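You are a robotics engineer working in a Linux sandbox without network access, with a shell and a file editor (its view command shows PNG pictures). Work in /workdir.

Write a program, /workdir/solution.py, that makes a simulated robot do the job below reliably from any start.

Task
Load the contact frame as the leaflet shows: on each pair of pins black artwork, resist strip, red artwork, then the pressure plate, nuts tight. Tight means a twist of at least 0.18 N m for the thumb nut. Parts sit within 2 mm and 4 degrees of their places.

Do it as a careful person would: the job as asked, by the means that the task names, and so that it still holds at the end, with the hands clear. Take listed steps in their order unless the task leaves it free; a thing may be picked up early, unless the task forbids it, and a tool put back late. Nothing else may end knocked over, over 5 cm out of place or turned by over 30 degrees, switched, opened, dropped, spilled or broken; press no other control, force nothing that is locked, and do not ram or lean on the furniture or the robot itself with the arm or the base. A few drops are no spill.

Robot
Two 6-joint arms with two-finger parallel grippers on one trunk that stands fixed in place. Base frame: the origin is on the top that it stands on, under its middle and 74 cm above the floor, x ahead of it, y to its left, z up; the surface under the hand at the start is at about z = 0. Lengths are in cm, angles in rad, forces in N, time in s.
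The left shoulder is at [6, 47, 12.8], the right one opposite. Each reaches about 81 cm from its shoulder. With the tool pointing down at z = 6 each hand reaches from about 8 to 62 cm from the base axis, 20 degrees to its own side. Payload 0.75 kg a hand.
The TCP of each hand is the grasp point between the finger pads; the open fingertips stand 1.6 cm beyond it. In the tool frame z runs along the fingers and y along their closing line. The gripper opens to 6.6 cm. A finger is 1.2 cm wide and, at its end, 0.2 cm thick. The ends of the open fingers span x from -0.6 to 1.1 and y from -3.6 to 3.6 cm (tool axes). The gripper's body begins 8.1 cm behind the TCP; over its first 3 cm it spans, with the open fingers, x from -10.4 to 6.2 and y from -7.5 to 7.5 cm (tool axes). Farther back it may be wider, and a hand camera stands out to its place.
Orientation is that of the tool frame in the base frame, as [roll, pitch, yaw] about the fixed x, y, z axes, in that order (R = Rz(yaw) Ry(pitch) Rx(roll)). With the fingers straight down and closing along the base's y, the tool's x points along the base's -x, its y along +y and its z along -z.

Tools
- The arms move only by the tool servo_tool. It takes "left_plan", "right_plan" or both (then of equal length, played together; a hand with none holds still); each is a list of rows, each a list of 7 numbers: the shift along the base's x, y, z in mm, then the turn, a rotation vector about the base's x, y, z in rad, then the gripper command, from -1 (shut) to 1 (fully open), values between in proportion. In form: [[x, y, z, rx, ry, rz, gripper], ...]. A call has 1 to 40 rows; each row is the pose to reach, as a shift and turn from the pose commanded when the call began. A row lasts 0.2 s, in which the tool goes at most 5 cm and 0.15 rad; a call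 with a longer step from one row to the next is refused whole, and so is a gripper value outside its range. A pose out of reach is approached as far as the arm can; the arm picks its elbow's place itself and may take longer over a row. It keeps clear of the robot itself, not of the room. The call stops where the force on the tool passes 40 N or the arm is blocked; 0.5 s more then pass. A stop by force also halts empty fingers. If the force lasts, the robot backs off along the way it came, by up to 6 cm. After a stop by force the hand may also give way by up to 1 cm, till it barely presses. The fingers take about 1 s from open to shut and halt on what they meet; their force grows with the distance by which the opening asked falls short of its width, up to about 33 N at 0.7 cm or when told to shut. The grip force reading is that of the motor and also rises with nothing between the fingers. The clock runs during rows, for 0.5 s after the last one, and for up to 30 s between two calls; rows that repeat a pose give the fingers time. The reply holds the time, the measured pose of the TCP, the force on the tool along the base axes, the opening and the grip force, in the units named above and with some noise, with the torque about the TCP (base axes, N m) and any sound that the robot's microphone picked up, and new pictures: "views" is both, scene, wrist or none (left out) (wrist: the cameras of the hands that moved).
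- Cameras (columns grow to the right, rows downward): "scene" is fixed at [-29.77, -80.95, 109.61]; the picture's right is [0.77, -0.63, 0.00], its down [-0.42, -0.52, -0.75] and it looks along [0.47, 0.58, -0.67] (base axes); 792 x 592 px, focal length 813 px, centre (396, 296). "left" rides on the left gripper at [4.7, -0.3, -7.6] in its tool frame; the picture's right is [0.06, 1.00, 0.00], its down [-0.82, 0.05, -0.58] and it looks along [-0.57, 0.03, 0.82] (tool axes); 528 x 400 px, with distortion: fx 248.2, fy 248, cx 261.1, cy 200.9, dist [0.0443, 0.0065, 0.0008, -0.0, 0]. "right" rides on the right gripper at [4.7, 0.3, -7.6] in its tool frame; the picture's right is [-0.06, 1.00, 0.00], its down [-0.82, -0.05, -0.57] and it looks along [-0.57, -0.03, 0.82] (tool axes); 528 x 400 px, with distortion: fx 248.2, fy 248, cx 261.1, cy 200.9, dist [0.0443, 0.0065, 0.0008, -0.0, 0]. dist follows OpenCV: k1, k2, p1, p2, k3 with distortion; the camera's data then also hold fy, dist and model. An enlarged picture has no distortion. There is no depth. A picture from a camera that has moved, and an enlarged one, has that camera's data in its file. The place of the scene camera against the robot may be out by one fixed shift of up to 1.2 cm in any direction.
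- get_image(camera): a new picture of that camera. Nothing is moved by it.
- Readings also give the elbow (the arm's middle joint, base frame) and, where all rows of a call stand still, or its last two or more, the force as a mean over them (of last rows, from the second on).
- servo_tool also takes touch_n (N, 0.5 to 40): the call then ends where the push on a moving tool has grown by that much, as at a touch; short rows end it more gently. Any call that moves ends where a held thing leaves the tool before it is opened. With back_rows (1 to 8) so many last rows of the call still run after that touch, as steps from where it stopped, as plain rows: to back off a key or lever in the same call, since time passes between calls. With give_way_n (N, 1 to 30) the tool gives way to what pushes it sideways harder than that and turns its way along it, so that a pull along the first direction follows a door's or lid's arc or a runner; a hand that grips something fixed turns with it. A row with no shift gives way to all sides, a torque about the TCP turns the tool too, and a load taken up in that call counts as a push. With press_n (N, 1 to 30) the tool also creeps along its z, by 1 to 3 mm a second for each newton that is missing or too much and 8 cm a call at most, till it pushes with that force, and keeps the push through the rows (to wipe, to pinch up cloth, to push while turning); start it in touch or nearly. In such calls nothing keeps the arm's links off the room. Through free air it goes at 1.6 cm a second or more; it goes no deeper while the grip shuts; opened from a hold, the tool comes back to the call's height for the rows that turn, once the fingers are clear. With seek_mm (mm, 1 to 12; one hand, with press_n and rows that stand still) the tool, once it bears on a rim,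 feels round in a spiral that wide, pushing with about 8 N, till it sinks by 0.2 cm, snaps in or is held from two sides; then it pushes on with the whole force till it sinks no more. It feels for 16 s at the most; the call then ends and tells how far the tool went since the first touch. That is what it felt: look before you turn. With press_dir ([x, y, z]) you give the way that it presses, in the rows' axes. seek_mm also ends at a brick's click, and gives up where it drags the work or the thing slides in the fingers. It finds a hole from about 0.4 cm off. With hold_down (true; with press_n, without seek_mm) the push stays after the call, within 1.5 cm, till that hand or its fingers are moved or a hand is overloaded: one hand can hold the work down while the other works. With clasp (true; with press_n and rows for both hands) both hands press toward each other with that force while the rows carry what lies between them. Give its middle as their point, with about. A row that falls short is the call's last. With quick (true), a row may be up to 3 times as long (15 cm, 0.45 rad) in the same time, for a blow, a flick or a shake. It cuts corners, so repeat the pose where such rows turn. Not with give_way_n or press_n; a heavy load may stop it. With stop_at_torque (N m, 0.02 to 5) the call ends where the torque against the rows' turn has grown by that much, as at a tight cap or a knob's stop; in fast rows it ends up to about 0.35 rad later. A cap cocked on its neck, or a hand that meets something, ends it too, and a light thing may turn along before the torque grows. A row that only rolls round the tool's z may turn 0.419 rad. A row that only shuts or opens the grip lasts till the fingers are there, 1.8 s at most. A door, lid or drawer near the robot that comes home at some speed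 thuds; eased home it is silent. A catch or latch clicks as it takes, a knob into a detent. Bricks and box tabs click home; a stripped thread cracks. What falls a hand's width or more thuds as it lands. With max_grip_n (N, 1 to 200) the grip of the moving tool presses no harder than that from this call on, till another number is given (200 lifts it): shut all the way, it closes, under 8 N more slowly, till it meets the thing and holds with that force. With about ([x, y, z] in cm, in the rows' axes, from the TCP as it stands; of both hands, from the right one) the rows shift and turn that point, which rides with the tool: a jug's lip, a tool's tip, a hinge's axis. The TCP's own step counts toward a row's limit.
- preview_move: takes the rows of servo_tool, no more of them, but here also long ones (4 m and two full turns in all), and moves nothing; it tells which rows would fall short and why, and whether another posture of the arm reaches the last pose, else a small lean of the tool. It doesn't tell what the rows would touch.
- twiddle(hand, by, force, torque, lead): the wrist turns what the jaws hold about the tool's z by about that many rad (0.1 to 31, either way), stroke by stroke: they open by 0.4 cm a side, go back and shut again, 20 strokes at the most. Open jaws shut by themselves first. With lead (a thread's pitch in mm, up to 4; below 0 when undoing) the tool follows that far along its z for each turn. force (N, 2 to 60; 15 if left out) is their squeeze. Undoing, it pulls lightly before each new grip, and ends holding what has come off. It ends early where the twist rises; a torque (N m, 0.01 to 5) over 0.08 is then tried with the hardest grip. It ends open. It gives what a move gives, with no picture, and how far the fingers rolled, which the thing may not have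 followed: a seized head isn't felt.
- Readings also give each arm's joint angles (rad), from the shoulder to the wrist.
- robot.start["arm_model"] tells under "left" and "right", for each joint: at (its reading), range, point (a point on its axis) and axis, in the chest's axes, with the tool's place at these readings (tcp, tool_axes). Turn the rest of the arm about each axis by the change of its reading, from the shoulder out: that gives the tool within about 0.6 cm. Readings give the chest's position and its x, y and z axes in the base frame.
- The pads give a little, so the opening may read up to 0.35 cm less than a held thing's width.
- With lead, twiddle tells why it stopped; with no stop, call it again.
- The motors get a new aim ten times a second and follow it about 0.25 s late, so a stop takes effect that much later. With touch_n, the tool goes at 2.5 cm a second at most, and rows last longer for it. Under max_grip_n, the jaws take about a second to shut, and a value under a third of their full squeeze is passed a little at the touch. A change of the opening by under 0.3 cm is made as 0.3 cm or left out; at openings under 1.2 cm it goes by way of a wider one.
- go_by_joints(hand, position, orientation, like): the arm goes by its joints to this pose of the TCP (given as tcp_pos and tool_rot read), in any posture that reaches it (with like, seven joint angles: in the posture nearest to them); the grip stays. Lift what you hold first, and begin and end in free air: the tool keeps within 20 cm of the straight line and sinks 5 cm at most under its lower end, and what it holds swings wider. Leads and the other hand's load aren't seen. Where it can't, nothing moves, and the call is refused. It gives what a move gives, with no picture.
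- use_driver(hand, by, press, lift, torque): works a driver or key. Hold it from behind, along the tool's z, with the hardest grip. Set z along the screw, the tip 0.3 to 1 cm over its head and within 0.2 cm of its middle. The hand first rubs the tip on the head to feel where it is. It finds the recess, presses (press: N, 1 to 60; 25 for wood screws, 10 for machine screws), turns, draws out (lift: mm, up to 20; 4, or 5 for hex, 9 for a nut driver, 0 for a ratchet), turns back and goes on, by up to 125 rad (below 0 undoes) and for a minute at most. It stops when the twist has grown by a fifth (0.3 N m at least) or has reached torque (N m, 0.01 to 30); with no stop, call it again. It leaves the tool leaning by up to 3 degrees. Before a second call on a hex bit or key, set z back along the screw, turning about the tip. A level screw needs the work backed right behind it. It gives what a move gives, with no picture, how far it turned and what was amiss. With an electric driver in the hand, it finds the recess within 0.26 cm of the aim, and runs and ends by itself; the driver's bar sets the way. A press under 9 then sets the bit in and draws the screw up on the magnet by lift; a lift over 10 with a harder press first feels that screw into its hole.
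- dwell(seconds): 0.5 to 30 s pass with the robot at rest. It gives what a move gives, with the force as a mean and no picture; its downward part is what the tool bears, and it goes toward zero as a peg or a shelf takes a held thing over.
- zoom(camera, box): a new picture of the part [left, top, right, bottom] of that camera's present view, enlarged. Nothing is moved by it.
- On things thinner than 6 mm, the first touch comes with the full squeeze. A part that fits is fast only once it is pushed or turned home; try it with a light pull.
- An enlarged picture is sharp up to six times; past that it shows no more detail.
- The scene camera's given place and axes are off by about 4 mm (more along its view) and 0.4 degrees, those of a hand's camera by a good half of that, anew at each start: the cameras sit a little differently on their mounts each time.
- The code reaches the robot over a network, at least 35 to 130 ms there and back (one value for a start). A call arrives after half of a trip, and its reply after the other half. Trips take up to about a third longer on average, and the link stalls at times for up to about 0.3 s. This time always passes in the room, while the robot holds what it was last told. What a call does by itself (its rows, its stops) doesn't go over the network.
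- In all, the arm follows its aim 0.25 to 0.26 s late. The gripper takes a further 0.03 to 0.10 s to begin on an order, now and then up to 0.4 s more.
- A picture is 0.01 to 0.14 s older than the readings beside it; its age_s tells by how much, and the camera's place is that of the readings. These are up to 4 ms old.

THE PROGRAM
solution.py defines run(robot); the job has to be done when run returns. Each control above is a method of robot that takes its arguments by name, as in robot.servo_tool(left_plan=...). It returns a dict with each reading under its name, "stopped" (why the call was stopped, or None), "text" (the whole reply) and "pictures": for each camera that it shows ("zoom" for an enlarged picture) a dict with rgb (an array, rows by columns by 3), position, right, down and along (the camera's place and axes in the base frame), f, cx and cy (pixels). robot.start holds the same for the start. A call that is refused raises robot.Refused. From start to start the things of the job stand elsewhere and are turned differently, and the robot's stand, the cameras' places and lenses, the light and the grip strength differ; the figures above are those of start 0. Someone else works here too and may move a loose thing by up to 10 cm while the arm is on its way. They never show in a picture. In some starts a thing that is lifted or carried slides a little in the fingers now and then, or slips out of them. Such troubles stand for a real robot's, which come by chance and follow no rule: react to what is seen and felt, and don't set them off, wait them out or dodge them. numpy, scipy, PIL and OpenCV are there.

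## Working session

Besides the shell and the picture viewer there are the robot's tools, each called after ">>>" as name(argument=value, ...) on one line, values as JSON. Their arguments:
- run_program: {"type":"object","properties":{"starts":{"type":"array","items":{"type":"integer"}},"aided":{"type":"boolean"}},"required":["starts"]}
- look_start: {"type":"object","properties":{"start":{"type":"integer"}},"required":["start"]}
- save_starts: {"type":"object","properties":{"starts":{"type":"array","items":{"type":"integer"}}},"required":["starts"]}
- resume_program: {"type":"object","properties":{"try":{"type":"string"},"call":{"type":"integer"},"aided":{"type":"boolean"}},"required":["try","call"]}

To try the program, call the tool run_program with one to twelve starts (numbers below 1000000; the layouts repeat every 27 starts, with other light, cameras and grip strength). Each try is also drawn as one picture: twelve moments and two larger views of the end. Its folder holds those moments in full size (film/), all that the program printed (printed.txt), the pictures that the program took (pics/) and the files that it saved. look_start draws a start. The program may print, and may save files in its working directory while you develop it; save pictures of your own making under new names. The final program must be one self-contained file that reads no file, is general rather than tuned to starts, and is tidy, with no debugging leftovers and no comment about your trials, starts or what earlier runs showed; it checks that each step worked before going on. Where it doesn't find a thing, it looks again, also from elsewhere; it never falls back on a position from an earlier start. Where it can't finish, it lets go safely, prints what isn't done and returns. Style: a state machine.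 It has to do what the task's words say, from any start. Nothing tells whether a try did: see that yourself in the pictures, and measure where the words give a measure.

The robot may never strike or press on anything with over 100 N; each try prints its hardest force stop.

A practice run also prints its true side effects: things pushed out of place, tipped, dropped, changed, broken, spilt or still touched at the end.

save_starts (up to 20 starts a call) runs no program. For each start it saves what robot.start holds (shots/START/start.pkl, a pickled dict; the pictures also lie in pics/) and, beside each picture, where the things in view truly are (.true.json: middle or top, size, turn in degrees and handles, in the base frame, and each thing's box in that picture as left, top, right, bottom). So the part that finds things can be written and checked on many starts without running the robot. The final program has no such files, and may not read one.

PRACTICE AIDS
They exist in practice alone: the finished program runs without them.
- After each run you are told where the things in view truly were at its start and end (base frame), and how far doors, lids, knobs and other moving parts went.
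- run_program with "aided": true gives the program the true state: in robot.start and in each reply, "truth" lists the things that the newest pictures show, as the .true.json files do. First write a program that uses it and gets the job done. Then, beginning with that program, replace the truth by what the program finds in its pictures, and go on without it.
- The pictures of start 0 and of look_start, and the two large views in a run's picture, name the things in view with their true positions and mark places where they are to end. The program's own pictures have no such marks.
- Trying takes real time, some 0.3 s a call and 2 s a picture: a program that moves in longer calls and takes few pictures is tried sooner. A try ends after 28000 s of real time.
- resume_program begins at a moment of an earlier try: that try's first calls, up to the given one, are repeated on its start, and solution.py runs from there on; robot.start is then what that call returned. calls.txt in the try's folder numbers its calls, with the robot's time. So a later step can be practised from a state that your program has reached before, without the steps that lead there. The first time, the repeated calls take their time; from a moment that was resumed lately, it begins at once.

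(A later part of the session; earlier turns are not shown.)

>>> run_program(starts=[1078,1084,1085,1086,1087,1088,1089,1090,1091,1092,1093,1094])

```text
start 1078: the program ran to its end; ended at 1255 s after 1060 calls; force stops 0; side effects: none; picture: runs/126_start1078/film.png
truly, at the start (base frame, cm): register pin middle [14.0, 37.0, 2.1], turned 55.0 degrees; register pin middle [11.7, 33.7, 2.1], turned 55.0 degrees; register pin middle [9.4, 30.4, 2.1], turned 55.0 degrees; register pin middle [7.1, 27.2, 2.1], turned 55.0 degrees; bottom artwork middle [32.5, 42.5, 1.6], turned 0.0 degrees; resist strip middle [48.5, 42.5, 1.5], turned 0.0 degrees; top artwork middle [40.5, 42.5, 1.6], turned 0.0 degrees; bottom artwork middle [39.4, -9.5, 1.6], turned 1.0 degrees; resist strip middle [31.4, -9.7, 1.5], turned 1.0 degrees; top artwork middle [47.4, -9.3, 1.6], turned 1.0 degrees; pressure plate middle [46.6, 21.9, 1.7], turned -86.0 degrees; thumb nut middle [18.3, 19.9, 0.8], turned -27.0 degrees; thumb nut middle [25.8, 1.4, 0.8], turned 79.0 degrees; artwork rest middle [39.4, -9.5, 0.7], turned -89.0 degrees; contact frame base middle [31.0, 19.0, 2.7], turned -90.0 degrees; thick washer middle [30.5, -22.0, 1.8], turned 90.0 degrees
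truly, at the end (base frame, cm): register pin middle [25.3, 14.0, 2.9], turned 34.0 degrees; register pin middle [36.5, 14.0, 2.9], turned 79.0 degrees; register pin middle [25.4, 24.0, 2.9], turned 56.0 degrees; register pin middle [36.6, 24.0, 2.9], turned 34.0 degrees; bottom artwork middle [31.0, 23.9, 2.5], turned -90.0 degrees; resist strip middle [31.0, 23.9, 2.8], turned -90.0 degrees; top artwork middle [30.9, 23.9, 3.0], turned -90.0 degrees; resist strip middle [30.9, 14.0, 2.8], turned -90.0 degrees; top artwork middle [30.9, 13.9, 3.0], turned 90.0 degrees; pressure plate middle [31.0, 19.0, 4.9], turned 90.0 degrees; thumb nut middle [31.0, 29.0, 4.8], turned -126.0 degrees; thumb nut middle [31.0, 9.0, 4.8], turned 99.0 degrees; artwork rest middle [40.5, 42.5, 0.7], turned -90.0 degrees; spacer sleeve middle [30.5, -33.0, 1.6], turned 90.0 degrees; spacer sleeve middle [36.5, -33.0, 1.6], turned 90.0 degrees; spacer sleeve middle [24.5, -33.0, 1.6], turned 90.0 degrees
PLACE: the left hand stopped: stopped in row 10 (left hand): the held thing left the tool; the commanded pose is now the measured one
The contact frame is loaded and its nuts are tight.

start 1084: the program ran to its end; ended at 1031 s after 864 calls; force stops 0; side effects: none; picture: runs/126_start1084/film.png
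truly, at the start (base frame, cm): register pin middle [21.1, 44.9, 2.1], turned 103.0 degrees; register pin middle [21.9, 41.0, 2.1], turned 103.0 degrees; register pin middle [22.8, 37.1, 2.1], turned 103.0 degrees; bottom artwork middle [35.9, 40.6, 1.6], turned 10.0 degrees; resist strip middle [51.7, 43.4, 1.5], turned 10.0 degrees; top artwork middle [43.8, 42.0, 1.6], turned 10.0 degrees; bottom artwork middle [41.1, -4.9, 1.6], turned 2.0 degrees; resist strip middle [33.1, -5.2, 1.5], turned 2.0 degrees; top artwork middle [49.1, -4.5, 1.6], turned 2.0 degrees; pressure plate middle [47.5, 18.6, 1.7], turned -86.0 degrees; thumb nut middle [17.3, 12.4, 0.8], turned 166.0 degrees; thumb nut middle [26.2, -16.1, 0.8], turned 107.0 degrees; artwork rest middle [41.1, -4.9, 0.7], turned -88.0 degrees; contact frame base middle [31.0, 19.0, 2.7], turned -90.0 degrees; register pin holder middle [21.5, 42.9, 0.7], turned -77.0 degrees; artwork rest middle [43.8, 42.0, 0.7], turned -80.0 degrees
truly, at the end (base frame, cm): register pin middle [25.4, 14.0, 2.9], turned 36.0 degrees; register pin middle [25.4, 24.0, 2.9], turned 79.0 degrees; register pin middle [36.6, 24.0, 2.9], turned 135.0 degrees; bottom artwork middle [31.0, 24.0, 2.5], turned 90.0 degrees; resist strip middle [31.0, 24.1, 2.8], turned -90.0 degrees; top artwork middle [30.9, 24.0, 3.0], turned 90.0 degrees; resist strip middle [31.1, 14.0, 2.8], turned -90.0 degrees; top artwork middle [31.1, 14.0, 3.0], turned -90.0 degrees; pressure plate middle [31.0, 19.0, 4.9], turned 90.0 degrees; thumb nut middle [31.0, 9.0, 4.8], turned -132.0 degrees; thumb nut middle [31.0, 29.0, 4.8], turned -142.0 degrees; register pin holder middle [21.4, 42.8, 0.7], turned -78.0 degrees; spacer sleeve middle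 [30.5, -33.0, 1.6], turned 90.0 degrees; spacer sleeve middle [36.5, -33.0, 1.6], turned 90.0 degrees; spacer sleeve middle [24.5, -33.0, 1.6], turned 90.0 degrees; artwork rest middle [43.8, 42.0, 0.7], turned -80.0 degrees
The contact frame is loaded and its nuts are tight.

start 1085: the program ran to its end; ended at 1074 s after 886 calls; force stops 0; side effects: none; picture: runs/126_start1085/film.png
truly, at the start (base frame, cm): register pin middle [14.8, 35.0, 2.1], turned 60.0 degrees; register pin middle [12.8, 31.5, 2.1], turned 60.0 degrees; register pin middle [10.7, 28.1, 2.1], turned 60.0 degrees; register pin middle [8.7, 24.6, 2.1], turned 60.0 degrees; bottom artwork middle [40.6, 40.1, 1.6], turned -3.0 degrees; resist strip middle [56.6, 39.4, 1.5], turned -3.0 degrees; top artwork middle [48.6, 39.8, 1.6], turned -3.0 degrees; bottom artwork middle [35.4, -4.0, 1.6], turned -13.0 degrees; resist strip middle [27.6, -2.3, 1.5], turned -13.0 degrees; top artwork middle [43.2, -5.8, 1.6], turned -13.0 degrees; pressure plate middle [46.1, 17.1, 1.7], turned -85.0 degrees; thumb nut middle [19.1, -8.7, 0.8], turned -65.0 degrees; thumb nut middle [18.5, 17.3, 0.8], turned -60.0 degrees; leaflet middle [59.9, -51.0, 13.3], turned -90.0 degrees; spacer sleeve middle [42.5, -33.0, 1.6], turned 90.0 degrees; spacer sleeve middle [36.5, -33.0, 1.6], turned 90.0 degrees
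truly, at the end (base frame, cm): register pin middle [25.4, 14.0, 2.9], turned 56.0 degrees; register pin middle [36.6, 14.0, 2.9], turned 79.0 degrees; register pin middle [25.4, 24.0, 2.9], turned 46.0 degrees; register pin middle [36.6, 24.0, 2.9], turned 34.0 degrees; bottom artwork middle [30.9, 23.9, 2.5], turned 90.0 degrees; resist strip middle [31.0, 23.9, 2.8], turned -90.0 degrees; top artwork middle [30.9, 23.9, 3.0], turned 90.0 degrees; bottom artwork middle [31.0, 14.0, 2.6], turned -90.0 degrees; resist strip middle [31.0, 14.0, 2.8], turned -90.0 degrees; top artwork middle [30.9, 14.0, 3.0], turned -90.0 degrees; pressure plate middle [30.9, 19.0, 4.9], turned 90.0 degrees; thumb nut middle [31.0, 29.0, 4.8], turned 113.0 degrees; thumb nut middle [31.0, 9.0, 4.8], turned -30.0 degrees; spacer sleeve middle [30.5, -33.0, 1.6], turned 90.0 degrees; spacer sleeve middle [36.5, -33.0, 1.6], turned 90.0 degrees; spacer sleeve middle [42.5, -33.0, 1.6], turned 90.0 degrees
The contact frame is loaded and its nuts are tight.

start 1086: the program ran to its end; ended at 1437 s after 1154 calls; force stops 0; side effects: none; picture: runs/126_start1086/film.png
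truly, at the start (base frame, cm): register pin middle [17.0, 37.3, 2.1], turned 99.0 degrees; register pin middle [17.6, 33.4, 2.1], turned 99.0 degrees; register pin middle [18.2, 29.4, 2.1], turned 99.0 degrees; register pin middle [18.8, 25.4, 2.1], turned 99.0 degrees; bottom artwork middle [33.4, 41.2, 1.6], turned 8.0 degrees; resist strip middle [49.2, 43.3, 1.5], turned 8.0 degrees; top artwork middle [41.3, 42.3, 1.6], turned 8.0 degrees; bottom artwork middle [42.9, -4.7, 1.6], turned -9.0 degrees; resist strip middle [35.0, -3.4, 1.5], turned -9.0 degrees; top artwork middle [50.8, -6.0, 1.6], turned -9.0 degrees; pressure plate middle [47.3, 19.4, 1.7], turned -83.0 degrees; thumb nut middle [19.7, -2.2, 0.8], turned 83.0 degrees; thumb nut middle [36.5, -15.8, 0.8], turned 133.0 degrees; leaflet middle [59.9, -51.0, 13.3], turned -90.0 degrees; spacer sleeve middle [42.5, -33.0, 1.6], turned 90.0 degrees; spacer sleeve middle [36.5, -33.0, 1.6], turned 90.0 degrees
truly, at the end (base frame, cm): register pin middle [25.4, 14.0, 2.9], turned 79.0 degrees; register pin middle [36.6, 14.0, 2.9], turned 127.0 degrees; register pin middle [25.4, 24.0, 2.9], turned 135.0 degrees; register pin middle [36.6, 24.0, 2.9], turned 146.0 degrees; bottom artwork middle [31.0, 24.0, 2.5], turned -90.0 degrees; resist strip middle [31.0, 24.0, 2.8], turned 90.0 degrees; top artwork middle [31.0, 24.0, 3.0], turned -90.0 degrees; resist strip middle [31.1, 13.9, 2.8], turned 90.0 degrees; top artwork middle [31.1, 13.9, 3.0], turned 90.0 degrees; pressure plate middle [30.9, 19.0, 4.9], turned 90.0 degrees; thumb nut middle [31.0, 9.0, 4.8], turned 105.0 degrees; thumb nut middle [31.0, 29.0, 4.8], turned 73.0 degrees; artwork rest middle [41.3, 42.3, 0.7], turned -82.0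 degrees; spacer sleeve middle [30.5, -33.0, 1.6], turned 90.0 degrees; spacer sleeve middle [36.5, -33.0, 1.6], turned 90.0 degrees; spacer sleeve middle [42.5, -33.0, 1.6], turned 90.0 degrees
PICK: the right hand is held off [52.3 -4.4  2.4]
The contact frame is loaded and its nuts are tight.

start 1087: the program ran to its end; ended at 1091 s after 886 calls; force stops 0; side effects: none; picture: runs/126_start1087/film.png
truly, at the start (base frame, cm): register pin middle [23.6, 50.7, 2.1], turned 87.0 degrees; register pin middle [23.4, 46.7, 2.1], turned 87.0 degrees; register pin middle [23.2, 42.7, 2.1], turned 87.0 degrees; register pin middle [23.0, 38.7, 2.1], turned 87.0 degrees; bottom artwork middle [32.6, 40.2, 1.6], turned 8.0 degrees; resist strip middle [48.4, 42.5, 1.5], turned 8.0 degrees; top artwork middle [40.5, 41.4, 1.6], turned 8.0 degrees; bottom artwork middle [35.6, -8.5, 1.6], turned 4.0 degrees; resist strip middle [27.6, -9.0, 1.5], turned 4.0 degrees; top artwork middle [43.6, -8.0, 1.6], turned 4.0 degrees; pressure plate middle [11.9, 24.1, 1.7], turned 81.0 degrees; thumb nut middle [46.3, 22.3, 0.8], turned -134.0 degrees; thumb nut middle [20.1, 0.4, 0.8], turned -176.0 degrees; leaflet middle [59.9, -51.0, 13.3], turned -90.0 degrees; spacer sleeve middle [42.5, -33.0, 1.6], turned 90.0 degrees; spacer sleeve middle [36.5, -33.0, 1.6], turned 90.0 degrees
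truly, at the end (base frame, cm): register pin middle [36.7, 14.0, 2.9], turned 11.0 degrees; register pin middle [25.5, 14.0, 2.9], turned 34.0 degrees; register pin middle [25.4, 24.0, 2.9], turned 40.0 degrees; register pin middle [36.6, 23.9, 2.9], turned 78.0 degrees; bottom artwork middle [31.0, 23.9, 2.6], turned -90.0 degrees; resist strip middle [31.1, 23.9, 2.8], turned 90.0 degrees; top artwork middle [31.1, 23.9, 3.0], turned 90.0 degrees; bottom artwork middle [31.0, 14.0, 2.5], turned -90.0 degrees; resist strip middle [31.1, 14.0, 2.8], turned -90.0 degrees; top artwork middle [31.0, 13.9, 3.0], turned -90.0 degrees; pressure plate middle [31.1, 18.9, 4.9], turned 90.0 degrees; thumb nut middle [31.0, 29.0, 4.8], turned -165.0 degrees; thumb nut middle [31.0, 9.0, 4.8], turned 134.0 degrees; register pin holder middle [23.5, 44.6, 0.7], turned -94.0 degrees; artwork rest middle [40.5, 41.4, 0.7], turned -82.0 degrees; spacer sleeve middle [30.5, -33.0, 1.6], turned 90.0 degrees
The contact frame is loaded and its nuts are tight.

start 1088: the program ran to its end; ended at 1204 s after 1020 calls; force stops 0; side effects: none; picture: runs/126_start1088/film.png
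truly, at the start (base frame, cm): register pin middle [18.6, 39.1, 2.1], turned 58.0 degrees; register pin middle [16.5, 35.7, 2.1], turned 58.0 degrees; register pin middle [14.4, 32.3, 2.1], turned 58.0 degrees; register pin middle [12.3, 28.9, 2.1], turned 58.0 degrees; bottom artwork middle [41.7, 41.5, 1.6], turned -1.0 degrees; resist strip middle [57.7, 41.3, 1.5], turned -1.0 degrees; top artwork middle [49.7, 41.4, 1.6], turned -1.0 degrees; bottom artwork middle [40.5, -4.5, 1.6], turned 0.0 degrees; resist strip middle [32.5, -4.5, 1.5], turned 0.0 degrees; top artwork middle [48.5, -4.5, 1.6], turned 0.0 degrees; pressure plate middle [48.1, 20.5, 1.7], turned -89.0 degrees; thumb nut middle [14.7, 11.4, 0.8], turned -53.0 degrees; thumb nut middle [40.5, -14.8, 0.8], turned -136.0 degrees; artwork rest middle [40.5, -4.5, 0.7], turned -90.0 degrees; contact frame base middle [31.0, 19.0, 2.7], turned -90.0 degrees; thick washer middle [30.5, -22.0, 1.8], turned 90.0 degrees
truly, at the end (base frame, cm): register pin middle [25.3, 14.1, 2.9], turned 34.0 degrees; register pin middle [36.5, 14.1, 2.9], turned 56.0 degrees; register pin middle [25.3, 24.1, 2.9], turned 60.0 degrees; register pin middle [36.5, 24.1, 2.9], turned 56.0 degrees; bottom artwork middle [30.9, 24.1, 2.5], turned 90.0 degrees; resist strip middle [31.0, 24.1, 2.8], turned -90.0 degrees; top artwork middle [30.8, 24.1, 3.0], turned -90.0 degrees; bottom artwork middle [30.8, 14.1, 2.6], turned -90.0 degrees; resist strip middle [30.9, 14.1, 2.8], turned -90.0 degrees; top artwork middle [30.9, 14.1, 3.0], turned -90.0 degrees; pressure plate middle [30.8, 19.1, 4.9], turned 90.0 degrees; thumb nut middle [30.9, 9.1, 4.8], turned -39.0 degrees; thumb nut middle [30.9, 29.1, 4.8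], turned -54.0 degrees; spacer sleeve middle [30.5, -33.0, 1.6], turned 90.0 degrees; spacer sleeve middle [36.5, -33.0, 1.6], turned 90.0 degrees; spacer sleeve middle [42.5, -33.0, 1.6], turned 90.0 degrees
The contact frame is loaded and its nuts are tight.

start 1089: the program ran to its end; ended at 1230 s after 983 calls; force stops 0; side effects: none; picture: runs/126_start1089/film.png
truly, at the start (base frame, cm): register pin middle [25.0, 50.9, 2.1], turned 77.0 degrees; register pin middle [24.1, 47.0, 2.1], turned 77.0 degrees; register pin middle [23.2, 43.1, 2.1], turned 77.0 degrees; register pin middle [22.3, 39.2, 2.1], turned 77.0 degrees; bottom artwork middle [34.3, 44.6, 1.6], turned 5.0 degrees; resist strip middle [50.3, 45.9, 1.5], turned 5.0 degrees; top artwork middle [42.3, 45.2, 1.6], turned 5.0 degrees; bottom artwork middle [45.5, -7.5, 1.6], turned -10.0 degrees; resist strip middle [37.7, -6.1, 1.5], turned -10.0 degrees; top artwork middle [53.4, -8.9, 1.6], turned -10.0 degrees; pressure plate middle [47.8, 19.6, 1.7], turned -90.0 degrees; thumb nut middle [13.8, 15.2, 0.8], turned 44.0 degrees; thumb nut middle [24.5, -0.1, 0.8], turned -151.0 degrees; leaflet middle [59.9, -51.0, 13.3], turned -90.0 degrees; spacer sleeve middle [42.5, -33.0, 1.6], turned 90.0 degrees; spacer sleeve middle [36.5, -33.0, 1.6], turned 90.0 degrees
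truly, at the end (base frame, cm): register pin middle [36.6, 24.0, 2.9], turned 30.0 degrees; register pin middle [36.6, 14.0, 2.9], turned 34.0 degrees; register pin middle [25.4, 14.0, 2.9], turned 34.0 degrees; register pin middle [25.4, 24.0, 2.9], turned 58.0 degrees; bottom artwork middle [31.0, 24.0, 2.5], turned 90.0 degrees; resist strip middle [31.0, 24.0, 2.8], turned -90.0 degrees; top artwork middle [31.0, 24.0, 3.0], turned -90.0 degrees; resist strip middle [31.0, 14.0, 2.8], turned -90.0 degrees; top artwork middle [31.0, 14.0, 3.0], turned -90.0 degrees; pressure plate middle [30.9, 19.0, 4.9], turned 90.0 degrees; thumb nut middle [31.0, 29.0, 4.8], turned -38.0 degrees; thumb nut middle [31.0, 9.0, 4.8], turned -117.0 degrees; register pin holder middle [23.6, 45.0, 0.7], turned -103.0 degrees; artwork rest middle [42.3, 45.2, 0.7], turned -85.0 degrees; spacer sleeve middle [30.5, -33.0, 1.6], turned 90.0 degrees; spacer sleeve middle [36.5, -33.0, 1.6], turned 90.0 degrees
The contact frame is loaded and its nuts are tight.

start 1090: the program ran to its end; ended at 1100 s after 862 calls; force stops 0; side effects: none; picture: runs/126_start1090/film.png
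truly, at the start (base frame, cm): register pin middle [17.9, 40.8, 2.1], turned 76.0 degrees; register pin middle [16.9, 37.0, 2.1], turned 76.0 degrees; register pin middle [16.0, 33.1, 2.1], turned 76.0 degrees; register pin middle [15.0, 29.2, 2.1], turned 76.0 degrees; bottom artwork middle [32.2, 42.5, 1.6], turned 6.0 degrees; resist strip middle [48.1, 44.1, 1.5], turned 6.0 degrees; top artwork middle [40.2, 43.3, 1.6], turned 6.0 degrees; bottom artwork middle [38.3, -4.4, 1.6], turned -10.0 degrees; resist strip middle [30.4, -2.9, 1.5], turned -10.0 degrees; top artwork middle [46.2, -5.8, 1.6], turned -10.0 degrees; pressure plate middle [46.5, 19.7, 1.7], turned -96.0 degrees; thumb nut middle [10.0, 16.2, 0.8], turned -85.0 degrees; thumb nut middle [19.5, -12.2, 0.8], turned -151.0 degrees; artwork rest middle [38.3, -4.4, 0.7], turned -100.0 degrees; contact frame base middle [31.0, 19.0, 2.7], turned -90.0 degrees; thick washer middle [30.5, -22.0, 1.8], turned 90.0 degrees
truly, at the end (base frame, cm): register pin middle [25.4, 14.0, 2.9], turned 42.0 degrees; register pin middle [36.6, 14.0, 2.9], turned 79.0 degrees; register pin middle [25.4, 24.0, 2.9], turned 90.0 degrees; register pin middle [36.6, 24.0, 2.9], turned 101.0 degrees; bottom artwork middle [31.0, 24.0, 2.5], turned -90.0 degrees; resist strip middle [31.0, 24.0, 2.8], turned 90.0 degrees; top artwork middle [31.0, 23.9, 3.0], turned 90.0 degrees; bottom artwork middle [31.0, 14.0, 2.6], turned -90.0 degrees; resist strip middle [31.1, 14.0, 2.8], turned -90.0 degrees; top artwork middle [31.0, 14.0, 3.0], turned -90.0 degrees; pressure plate middle [30.9, 19.0, 4.9], turned 90.0 degrees; thumb nut middle [31.0, 9.0, 4.8], turned -93.0 degrees; thumb nut middle [31.0, 29.0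, 4.8], turned 27.0 degrees; artwork rest middle [40.2, 43.3, 0.7], turned -84.0 degrees; spacer sleeve middle [30.5, -33.0, 1.6], turned 90.0 degrees; spacer sleeve middle [36.5, -33.0, 1.6], turned 90.0 degrees
The contact frame is loaded and its nuts are tight.

start 1091: the program ran to its end; ended at 1167 s after 874 calls; force stops 0; side effects: none; picture: runs/126_start1091/film.png
truly, at the start (base frame, cm): register pin middle [23.2, 46.8, 2.1], turned 70.0 degrees; register pin middle [21.8, 43.1, 2.1], turned 70.0 degrees; register pin middle [20.5, 39.3, 2.1], turned 70.0 degrees; register pin middle [19.1, 35.5, 2.1], turned 70.0 degrees; bottom artwork middle [31.9, 42.0, 1.6], turned -5.0 degrees; resist strip middle [47.9, 40.6, 1.5], turned -5.0 degrees; top artwork middle [39.9, 41.3, 1.6], turned -5.0 degrees; bottom artwork middle [35.1, -3.2, 1.6], turned -9.0 degrees; resist strip middle [27.2, -1.9, 1.5], turned -9.0 degrees; top artwork middle [42.9, -4.5, 1.6], turned -9.0 degrees; pressure plate middle [46.7, 18.3, 1.7], turned -93.0 degrees; thumb nut middle [25.9, -13.4, 0.8], turned 24.0 degrees; thumb nut middle [15.8, 9.2, 0.8], turned 46.0 degrees; leaflet middle [59.9, -51.0, 13.3], turned -90.0 degrees; spacer sleeve middle [42.5, -33.0, 1.6], turned 90.0 degrees; spacer sleeve middle [36.5, -33.0, 1.6], turned 90.0 degrees
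truly, at the end (base frame, cm): register pin middle [36.6, 24.0, 2.9], turned 54.0 degrees; register pin middle [36.6, 14.0, 2.9], turned 34.0 degrees; register pin middle [25.4, 13.9, 2.9], turned 34.0 degrees; register pin middle [25.4, 24.0, 2.9], turned 56.0 degrees; bottom artwork middle [31.0, 24.0, 2.5], turned -90.0 degrees; resist strip middle [31.1, 24.0, 2.8], turned 90.0 degrees; top artwork middle [31.0, 24.0, 3.0], turned -90.0 degrees; resist strip middle [31.0, 13.9, 2.8], turned -90.0 degrees; top artwork middle [30.9, 13.9, 3.0], turned -90.0 degrees; pressure plate middle [31.0, 18.9, 4.9], turned 90.0 degrees; thumb nut middle [31.0, 29.0, 4.8], turned -169.0 degrees; thumb nut middle [31.0, 9.0, 4.8], turned 63.0 degrees; artwork rest middle [39.9, 41.3, 0.7], turned -95.0 degrees; register pin holder middle [21.0, 41.1, 0.7], turned -109.0 degrees; spacer sleeve middle [30.5, -33.0, 1.6], turned 90.0 degrees; spacer sleeve middle [36.5, -33.0, 1.6], turned 90.0 degrees
PICK: the left hand stopped: stopped in row 1 (left hand): the held thing left the tool; the commanded pose is now the measured one
The contact frame is loaded and its nuts are tight.

start 1092: the program ran to its end; ended at 1102 s after 850 calls; force stops 0; side effects: none; picture: runs/126_start1092/film.png
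truly, at the start (base frame, cm): register pin middle [20.6, 48.9, 2.1], turned 80.0 degrees; register pin middle [19.9, 44.9, 2.1], turned 80.0 degrees; register pin middle [19.2, 41.0, 2.1], turned 80.0 degrees; register pin middle [18.5, 37.0, 2.1], turned 80.0 degrees; bottom artwork middle [32.3, 42.4, 1.6], turned 3.0 degrees; resist strip middle [48.3, 43.1, 1.5], turned 3.0 degrees; top artwork middle [40.3, 42.8, 1.6], turned 3.0 degrees; bottom artwork middle [40.3, -2.3, 1.6], turned 3.0 degrees; resist strip middle [32.3, -2.8, 1.5], turned 3.0 degrees; top artwork middle [48.3, -1.8, 1.6], turned 3.0 degrees; pressure plate middle [48.3, 21.4, 1.7], turned -89.0 degrees; thumb nut middle [18.5, -15.0, 0.8], turned -88.0 degrees; thumb nut middle [26.1, -14.1, 0.8], turned -47.0 degrees; leaflet middle [59.9, -51.0, 13.3], turned -90.0 degrees; spacer sleeve middle [42.5, -33.0, 1.6], turned 90.0 degrees; spacer sleeve middle [36.5, -33.0, 1.6], turned 90.0 degrees
truly, at the end (base frame, cm): register pin middle [25.4, 24.0, 2.9], turned 33.0 degrees; register pin middle [25.4, 14.0, 2.9], turned 34.0 degrees; register pin middle [36.6, 14.0, 2.9], turned 56.0 degrees; register pin middle [36.6, 24.0, 2.9], turned 80.0 degrees; bottom artwork middle [31.0, 24.0, 2.5], turned -90.0 degrees; resist strip middle [31.0, 24.0, 2.8], turned 90.0 degrees; top artwork middle [31.1, 24.0, 3.0], turned -90.0 degrees; resist strip middle [31.0, 14.0, 2.8], turned -90.0 degrees; top artwork middle [31.0, 14.0, 3.0], turned -90.0 degrees; pressure plate middle [30.9, 19.0, 4.9], turned 90.0 degrees; thumb nut middle [31.0, 29.0, 4.8], turned -83.0 degrees; thumb nut middle [31.0, 9.0, 4.8], turned 158.0 degrees; artwork rest middle [40.3, 42.8, 0.7], turned -87.0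 degrees; spacer sleeve middle [30.5, -33.0, 1.6], turned 90.0 degrees; register pin holder middle [19.5, 43.1, 0.7], turned -100.0 degrees; spacer sleeve middle [36.5, -33.0, 1.6], turned 90.0 degrees
PICK: the thumb nut is not seen at [ 18.5 -13.9   0. ]
The contact frame is loaded and its nuts are tight.

start 1093: the program ran to its end; ended at 1194 s after 1042 calls; force stops 0; side effects: none; picture: runs/126_start1093/film.png
truly, at the start (base frame, cm): register pin middle [21.2, 49.2, 2.1], turned 101.0 degrees; register pin middle [22.0, 45.3, 2.1], turned 101.0 degrees; register pin middle [22.7, 41.4, 2.1], turned 101.0 degrees; register pin middle [23.5, 37.4, 2.1], turned 101.0 degrees; bottom artwork middle [31.4, 43.4, 1.6], turned 3.0 degrees; resist strip middle [47.3, 44.2, 1.5], turned 3.0 degrees; top artwork middle [39.3, 43.8, 1.6], turned 3.0 degrees; bottom artwork middle [37.2, -2.2, 1.6], turned 4.0 degrees; resist strip middle [29.3, -2.7, 1.5], turned 4.0 degrees; top artwork middle [45.2, -1.6, 1.6], turned 4.0 degrees; pressure plate middle [46.6, 19.5, 1.7], turned -82.0 degrees; thumb nut middle [9.8, 10.0, 0.8], turned 17.0 degrees; thumb nut middle [26.7, -13.5, 0.8], turned -138.0 degrees; leaflet middle [59.9, -51.0, 13.3], turned -90.0 degrees; spacer sleeve middle [42.5, -33.0, 1.6], turned 90.0 degrees; spacer sleeve middle [36.5, -33.0, 1.6], turned 90.0 degrees
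truly, at the end (base frame, cm): register pin middle [25.4, 14.0, 2.9], turned 33.0 degrees; register pin middle [36.6, 14.0, 2.9], turned 56.0 degrees; register pin middle [25.4, 24.0, 2.9], turned 137.0 degrees; register pin middle [36.6, 24.0, 2.9], turned 141.0 degrees; bottom artwork middle [31.0, 23.9, 2.5], turned 90.0 degrees; resist strip middle [31.0, 23.9, 2.8], turned 90.0 degrees; top artwork middle [31.0, 24.0, 3.0], turned 90.0 degrees; bottom artwork middle [31.0, 13.9, 2.6], turned -90.0 degrees; resist strip middle [31.0, 13.9, 2.8], turned -90.0 degrees; top artwork middle [31.0, 13.9, 3.0], turned -90.0 degrees; pressure plate middle [30.9, 19.0, 4.9], turned 90.0 degrees; thumb nut middle [31.0, 9.0, 4.8], turned 30.0 degrees; thumb nut middle [31.0, 29.0, 4.8], turned -39.0 degrees; artwork rest middle [39.3, 43.8, 0.7], turned -87.0 degrees; register pin holder middle [22.1, 43.6, 0.7], turned -78.0 degrees; spacer sleeve middle [30.5, -33.0, 1.6], turned 90.0 degrees
PICK: the black artwork has left the fingers
The contact frame is loaded and its nuts are tight.

start 1094: the program ran to its end; ended at 1124 s after 897 calls; force stops 0; side effects: none; picture: runs/126_start1094/film.png
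truly, at the start (base frame, cm): register pin middle [19.3, 42.5, 2.1], turned 61.0 degrees; register pin middle [17.4, 39.0, 2.1], turned 61.0 degrees; register pin middle [15.5, 35.5, 2.1], turned 61.0 degrees; register pin middle [13.5, 32.0, 2.1], turned 61.0 degrees; bottom artwork middle [31.8, 40.9, 1.6], turned 3.0 degrees; resist strip middle [47.8, 41.8, 1.5], turned 3.0 degrees; top artwork middle [39.8, 41.4, 1.6], turned 3.0 degrees; bottom artwork middle [36.3, -3.6, 1.6], turned 3.0 degrees; resist strip middle [28.3, -4.1, 1.5], turned 3.0 degrees; top artwork middle [44.3, -3.2, 1.6], turned 3.0 degrees; pressure plate middle [46.3, 19.6, 1.7], turned -89.0 degrees; thumb nut middle [6.6, 10.9, 0.8], turned 31.0 degrees; thumb nut middle [25.4, -14.4, 0.8], turned 97.0 degrees; artwork rest middle [36.3, -3.6, 0.7], turned -87.0 degrees; contact frame base middle [31.0, 19.0, 2.7], turned -90.0 degrees; thick washer middle [30.5, -22.0, 1.8], turned 90.0 degrees
truly, at the end (base frame, cm): register pin middle [36.6, 14.0, 2.9], turned 34.0 degrees; register pin middle [25.4, 14.0, 2.9], turned 56.0 degrees; register pin middle [25.4, 24.0, 2.9], turned 56.0 degrees; register pin middle [36.6, 24.0, 2.9], turned 94.0 degrees; bottom artwork middle [31.0, 23.9, 2.5], turned -90.0 degrees; resist strip middle [31.0, 24.0, 2.8], turned 90.0 degrees; top artwork middle [30.9, 24.0, 3.0], turned 90.0 degrees; resist strip middle [31.0, 14.1, 2.8], turned -90.0 degrees; top artwork middle [31.0, 14.1, 3.0], turned -90.0 degrees; pressure plate middle [30.9, 19.0, 4.9], turned 90.0 degrees; thumb nut middle [31.0, 29.0, 4.8], turned -106.0 degrees; thumb nut middle [31.0, 9.0, 4.8], turned -36.0 degrees; artwork rest middle [39.8, 41.4, 0.7], turned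 -87.0 degrees; spacer sleeve middle [30.5, -33.0, 1.6], turned 90.0 degrees; spacer sleeve middle [36.5, -33.0, 1.6], turned 90.0 degrees; spacer sleeve middle [24.5, -33.0, 1.6], turned 90.0 degrees
The contact frame is loaded and its nuts are tight.
```

```bash
cd /workdir && cmp solution.py final_126.py && echo same && wc -l solution.py && python3 -m py_compile solution.py && echo ok && grep -n -i -E "truth|open\(|start [0-9]|trial|earlier run|debug" solution.py | head
```

```text
same
2095 solution.py
ok
```

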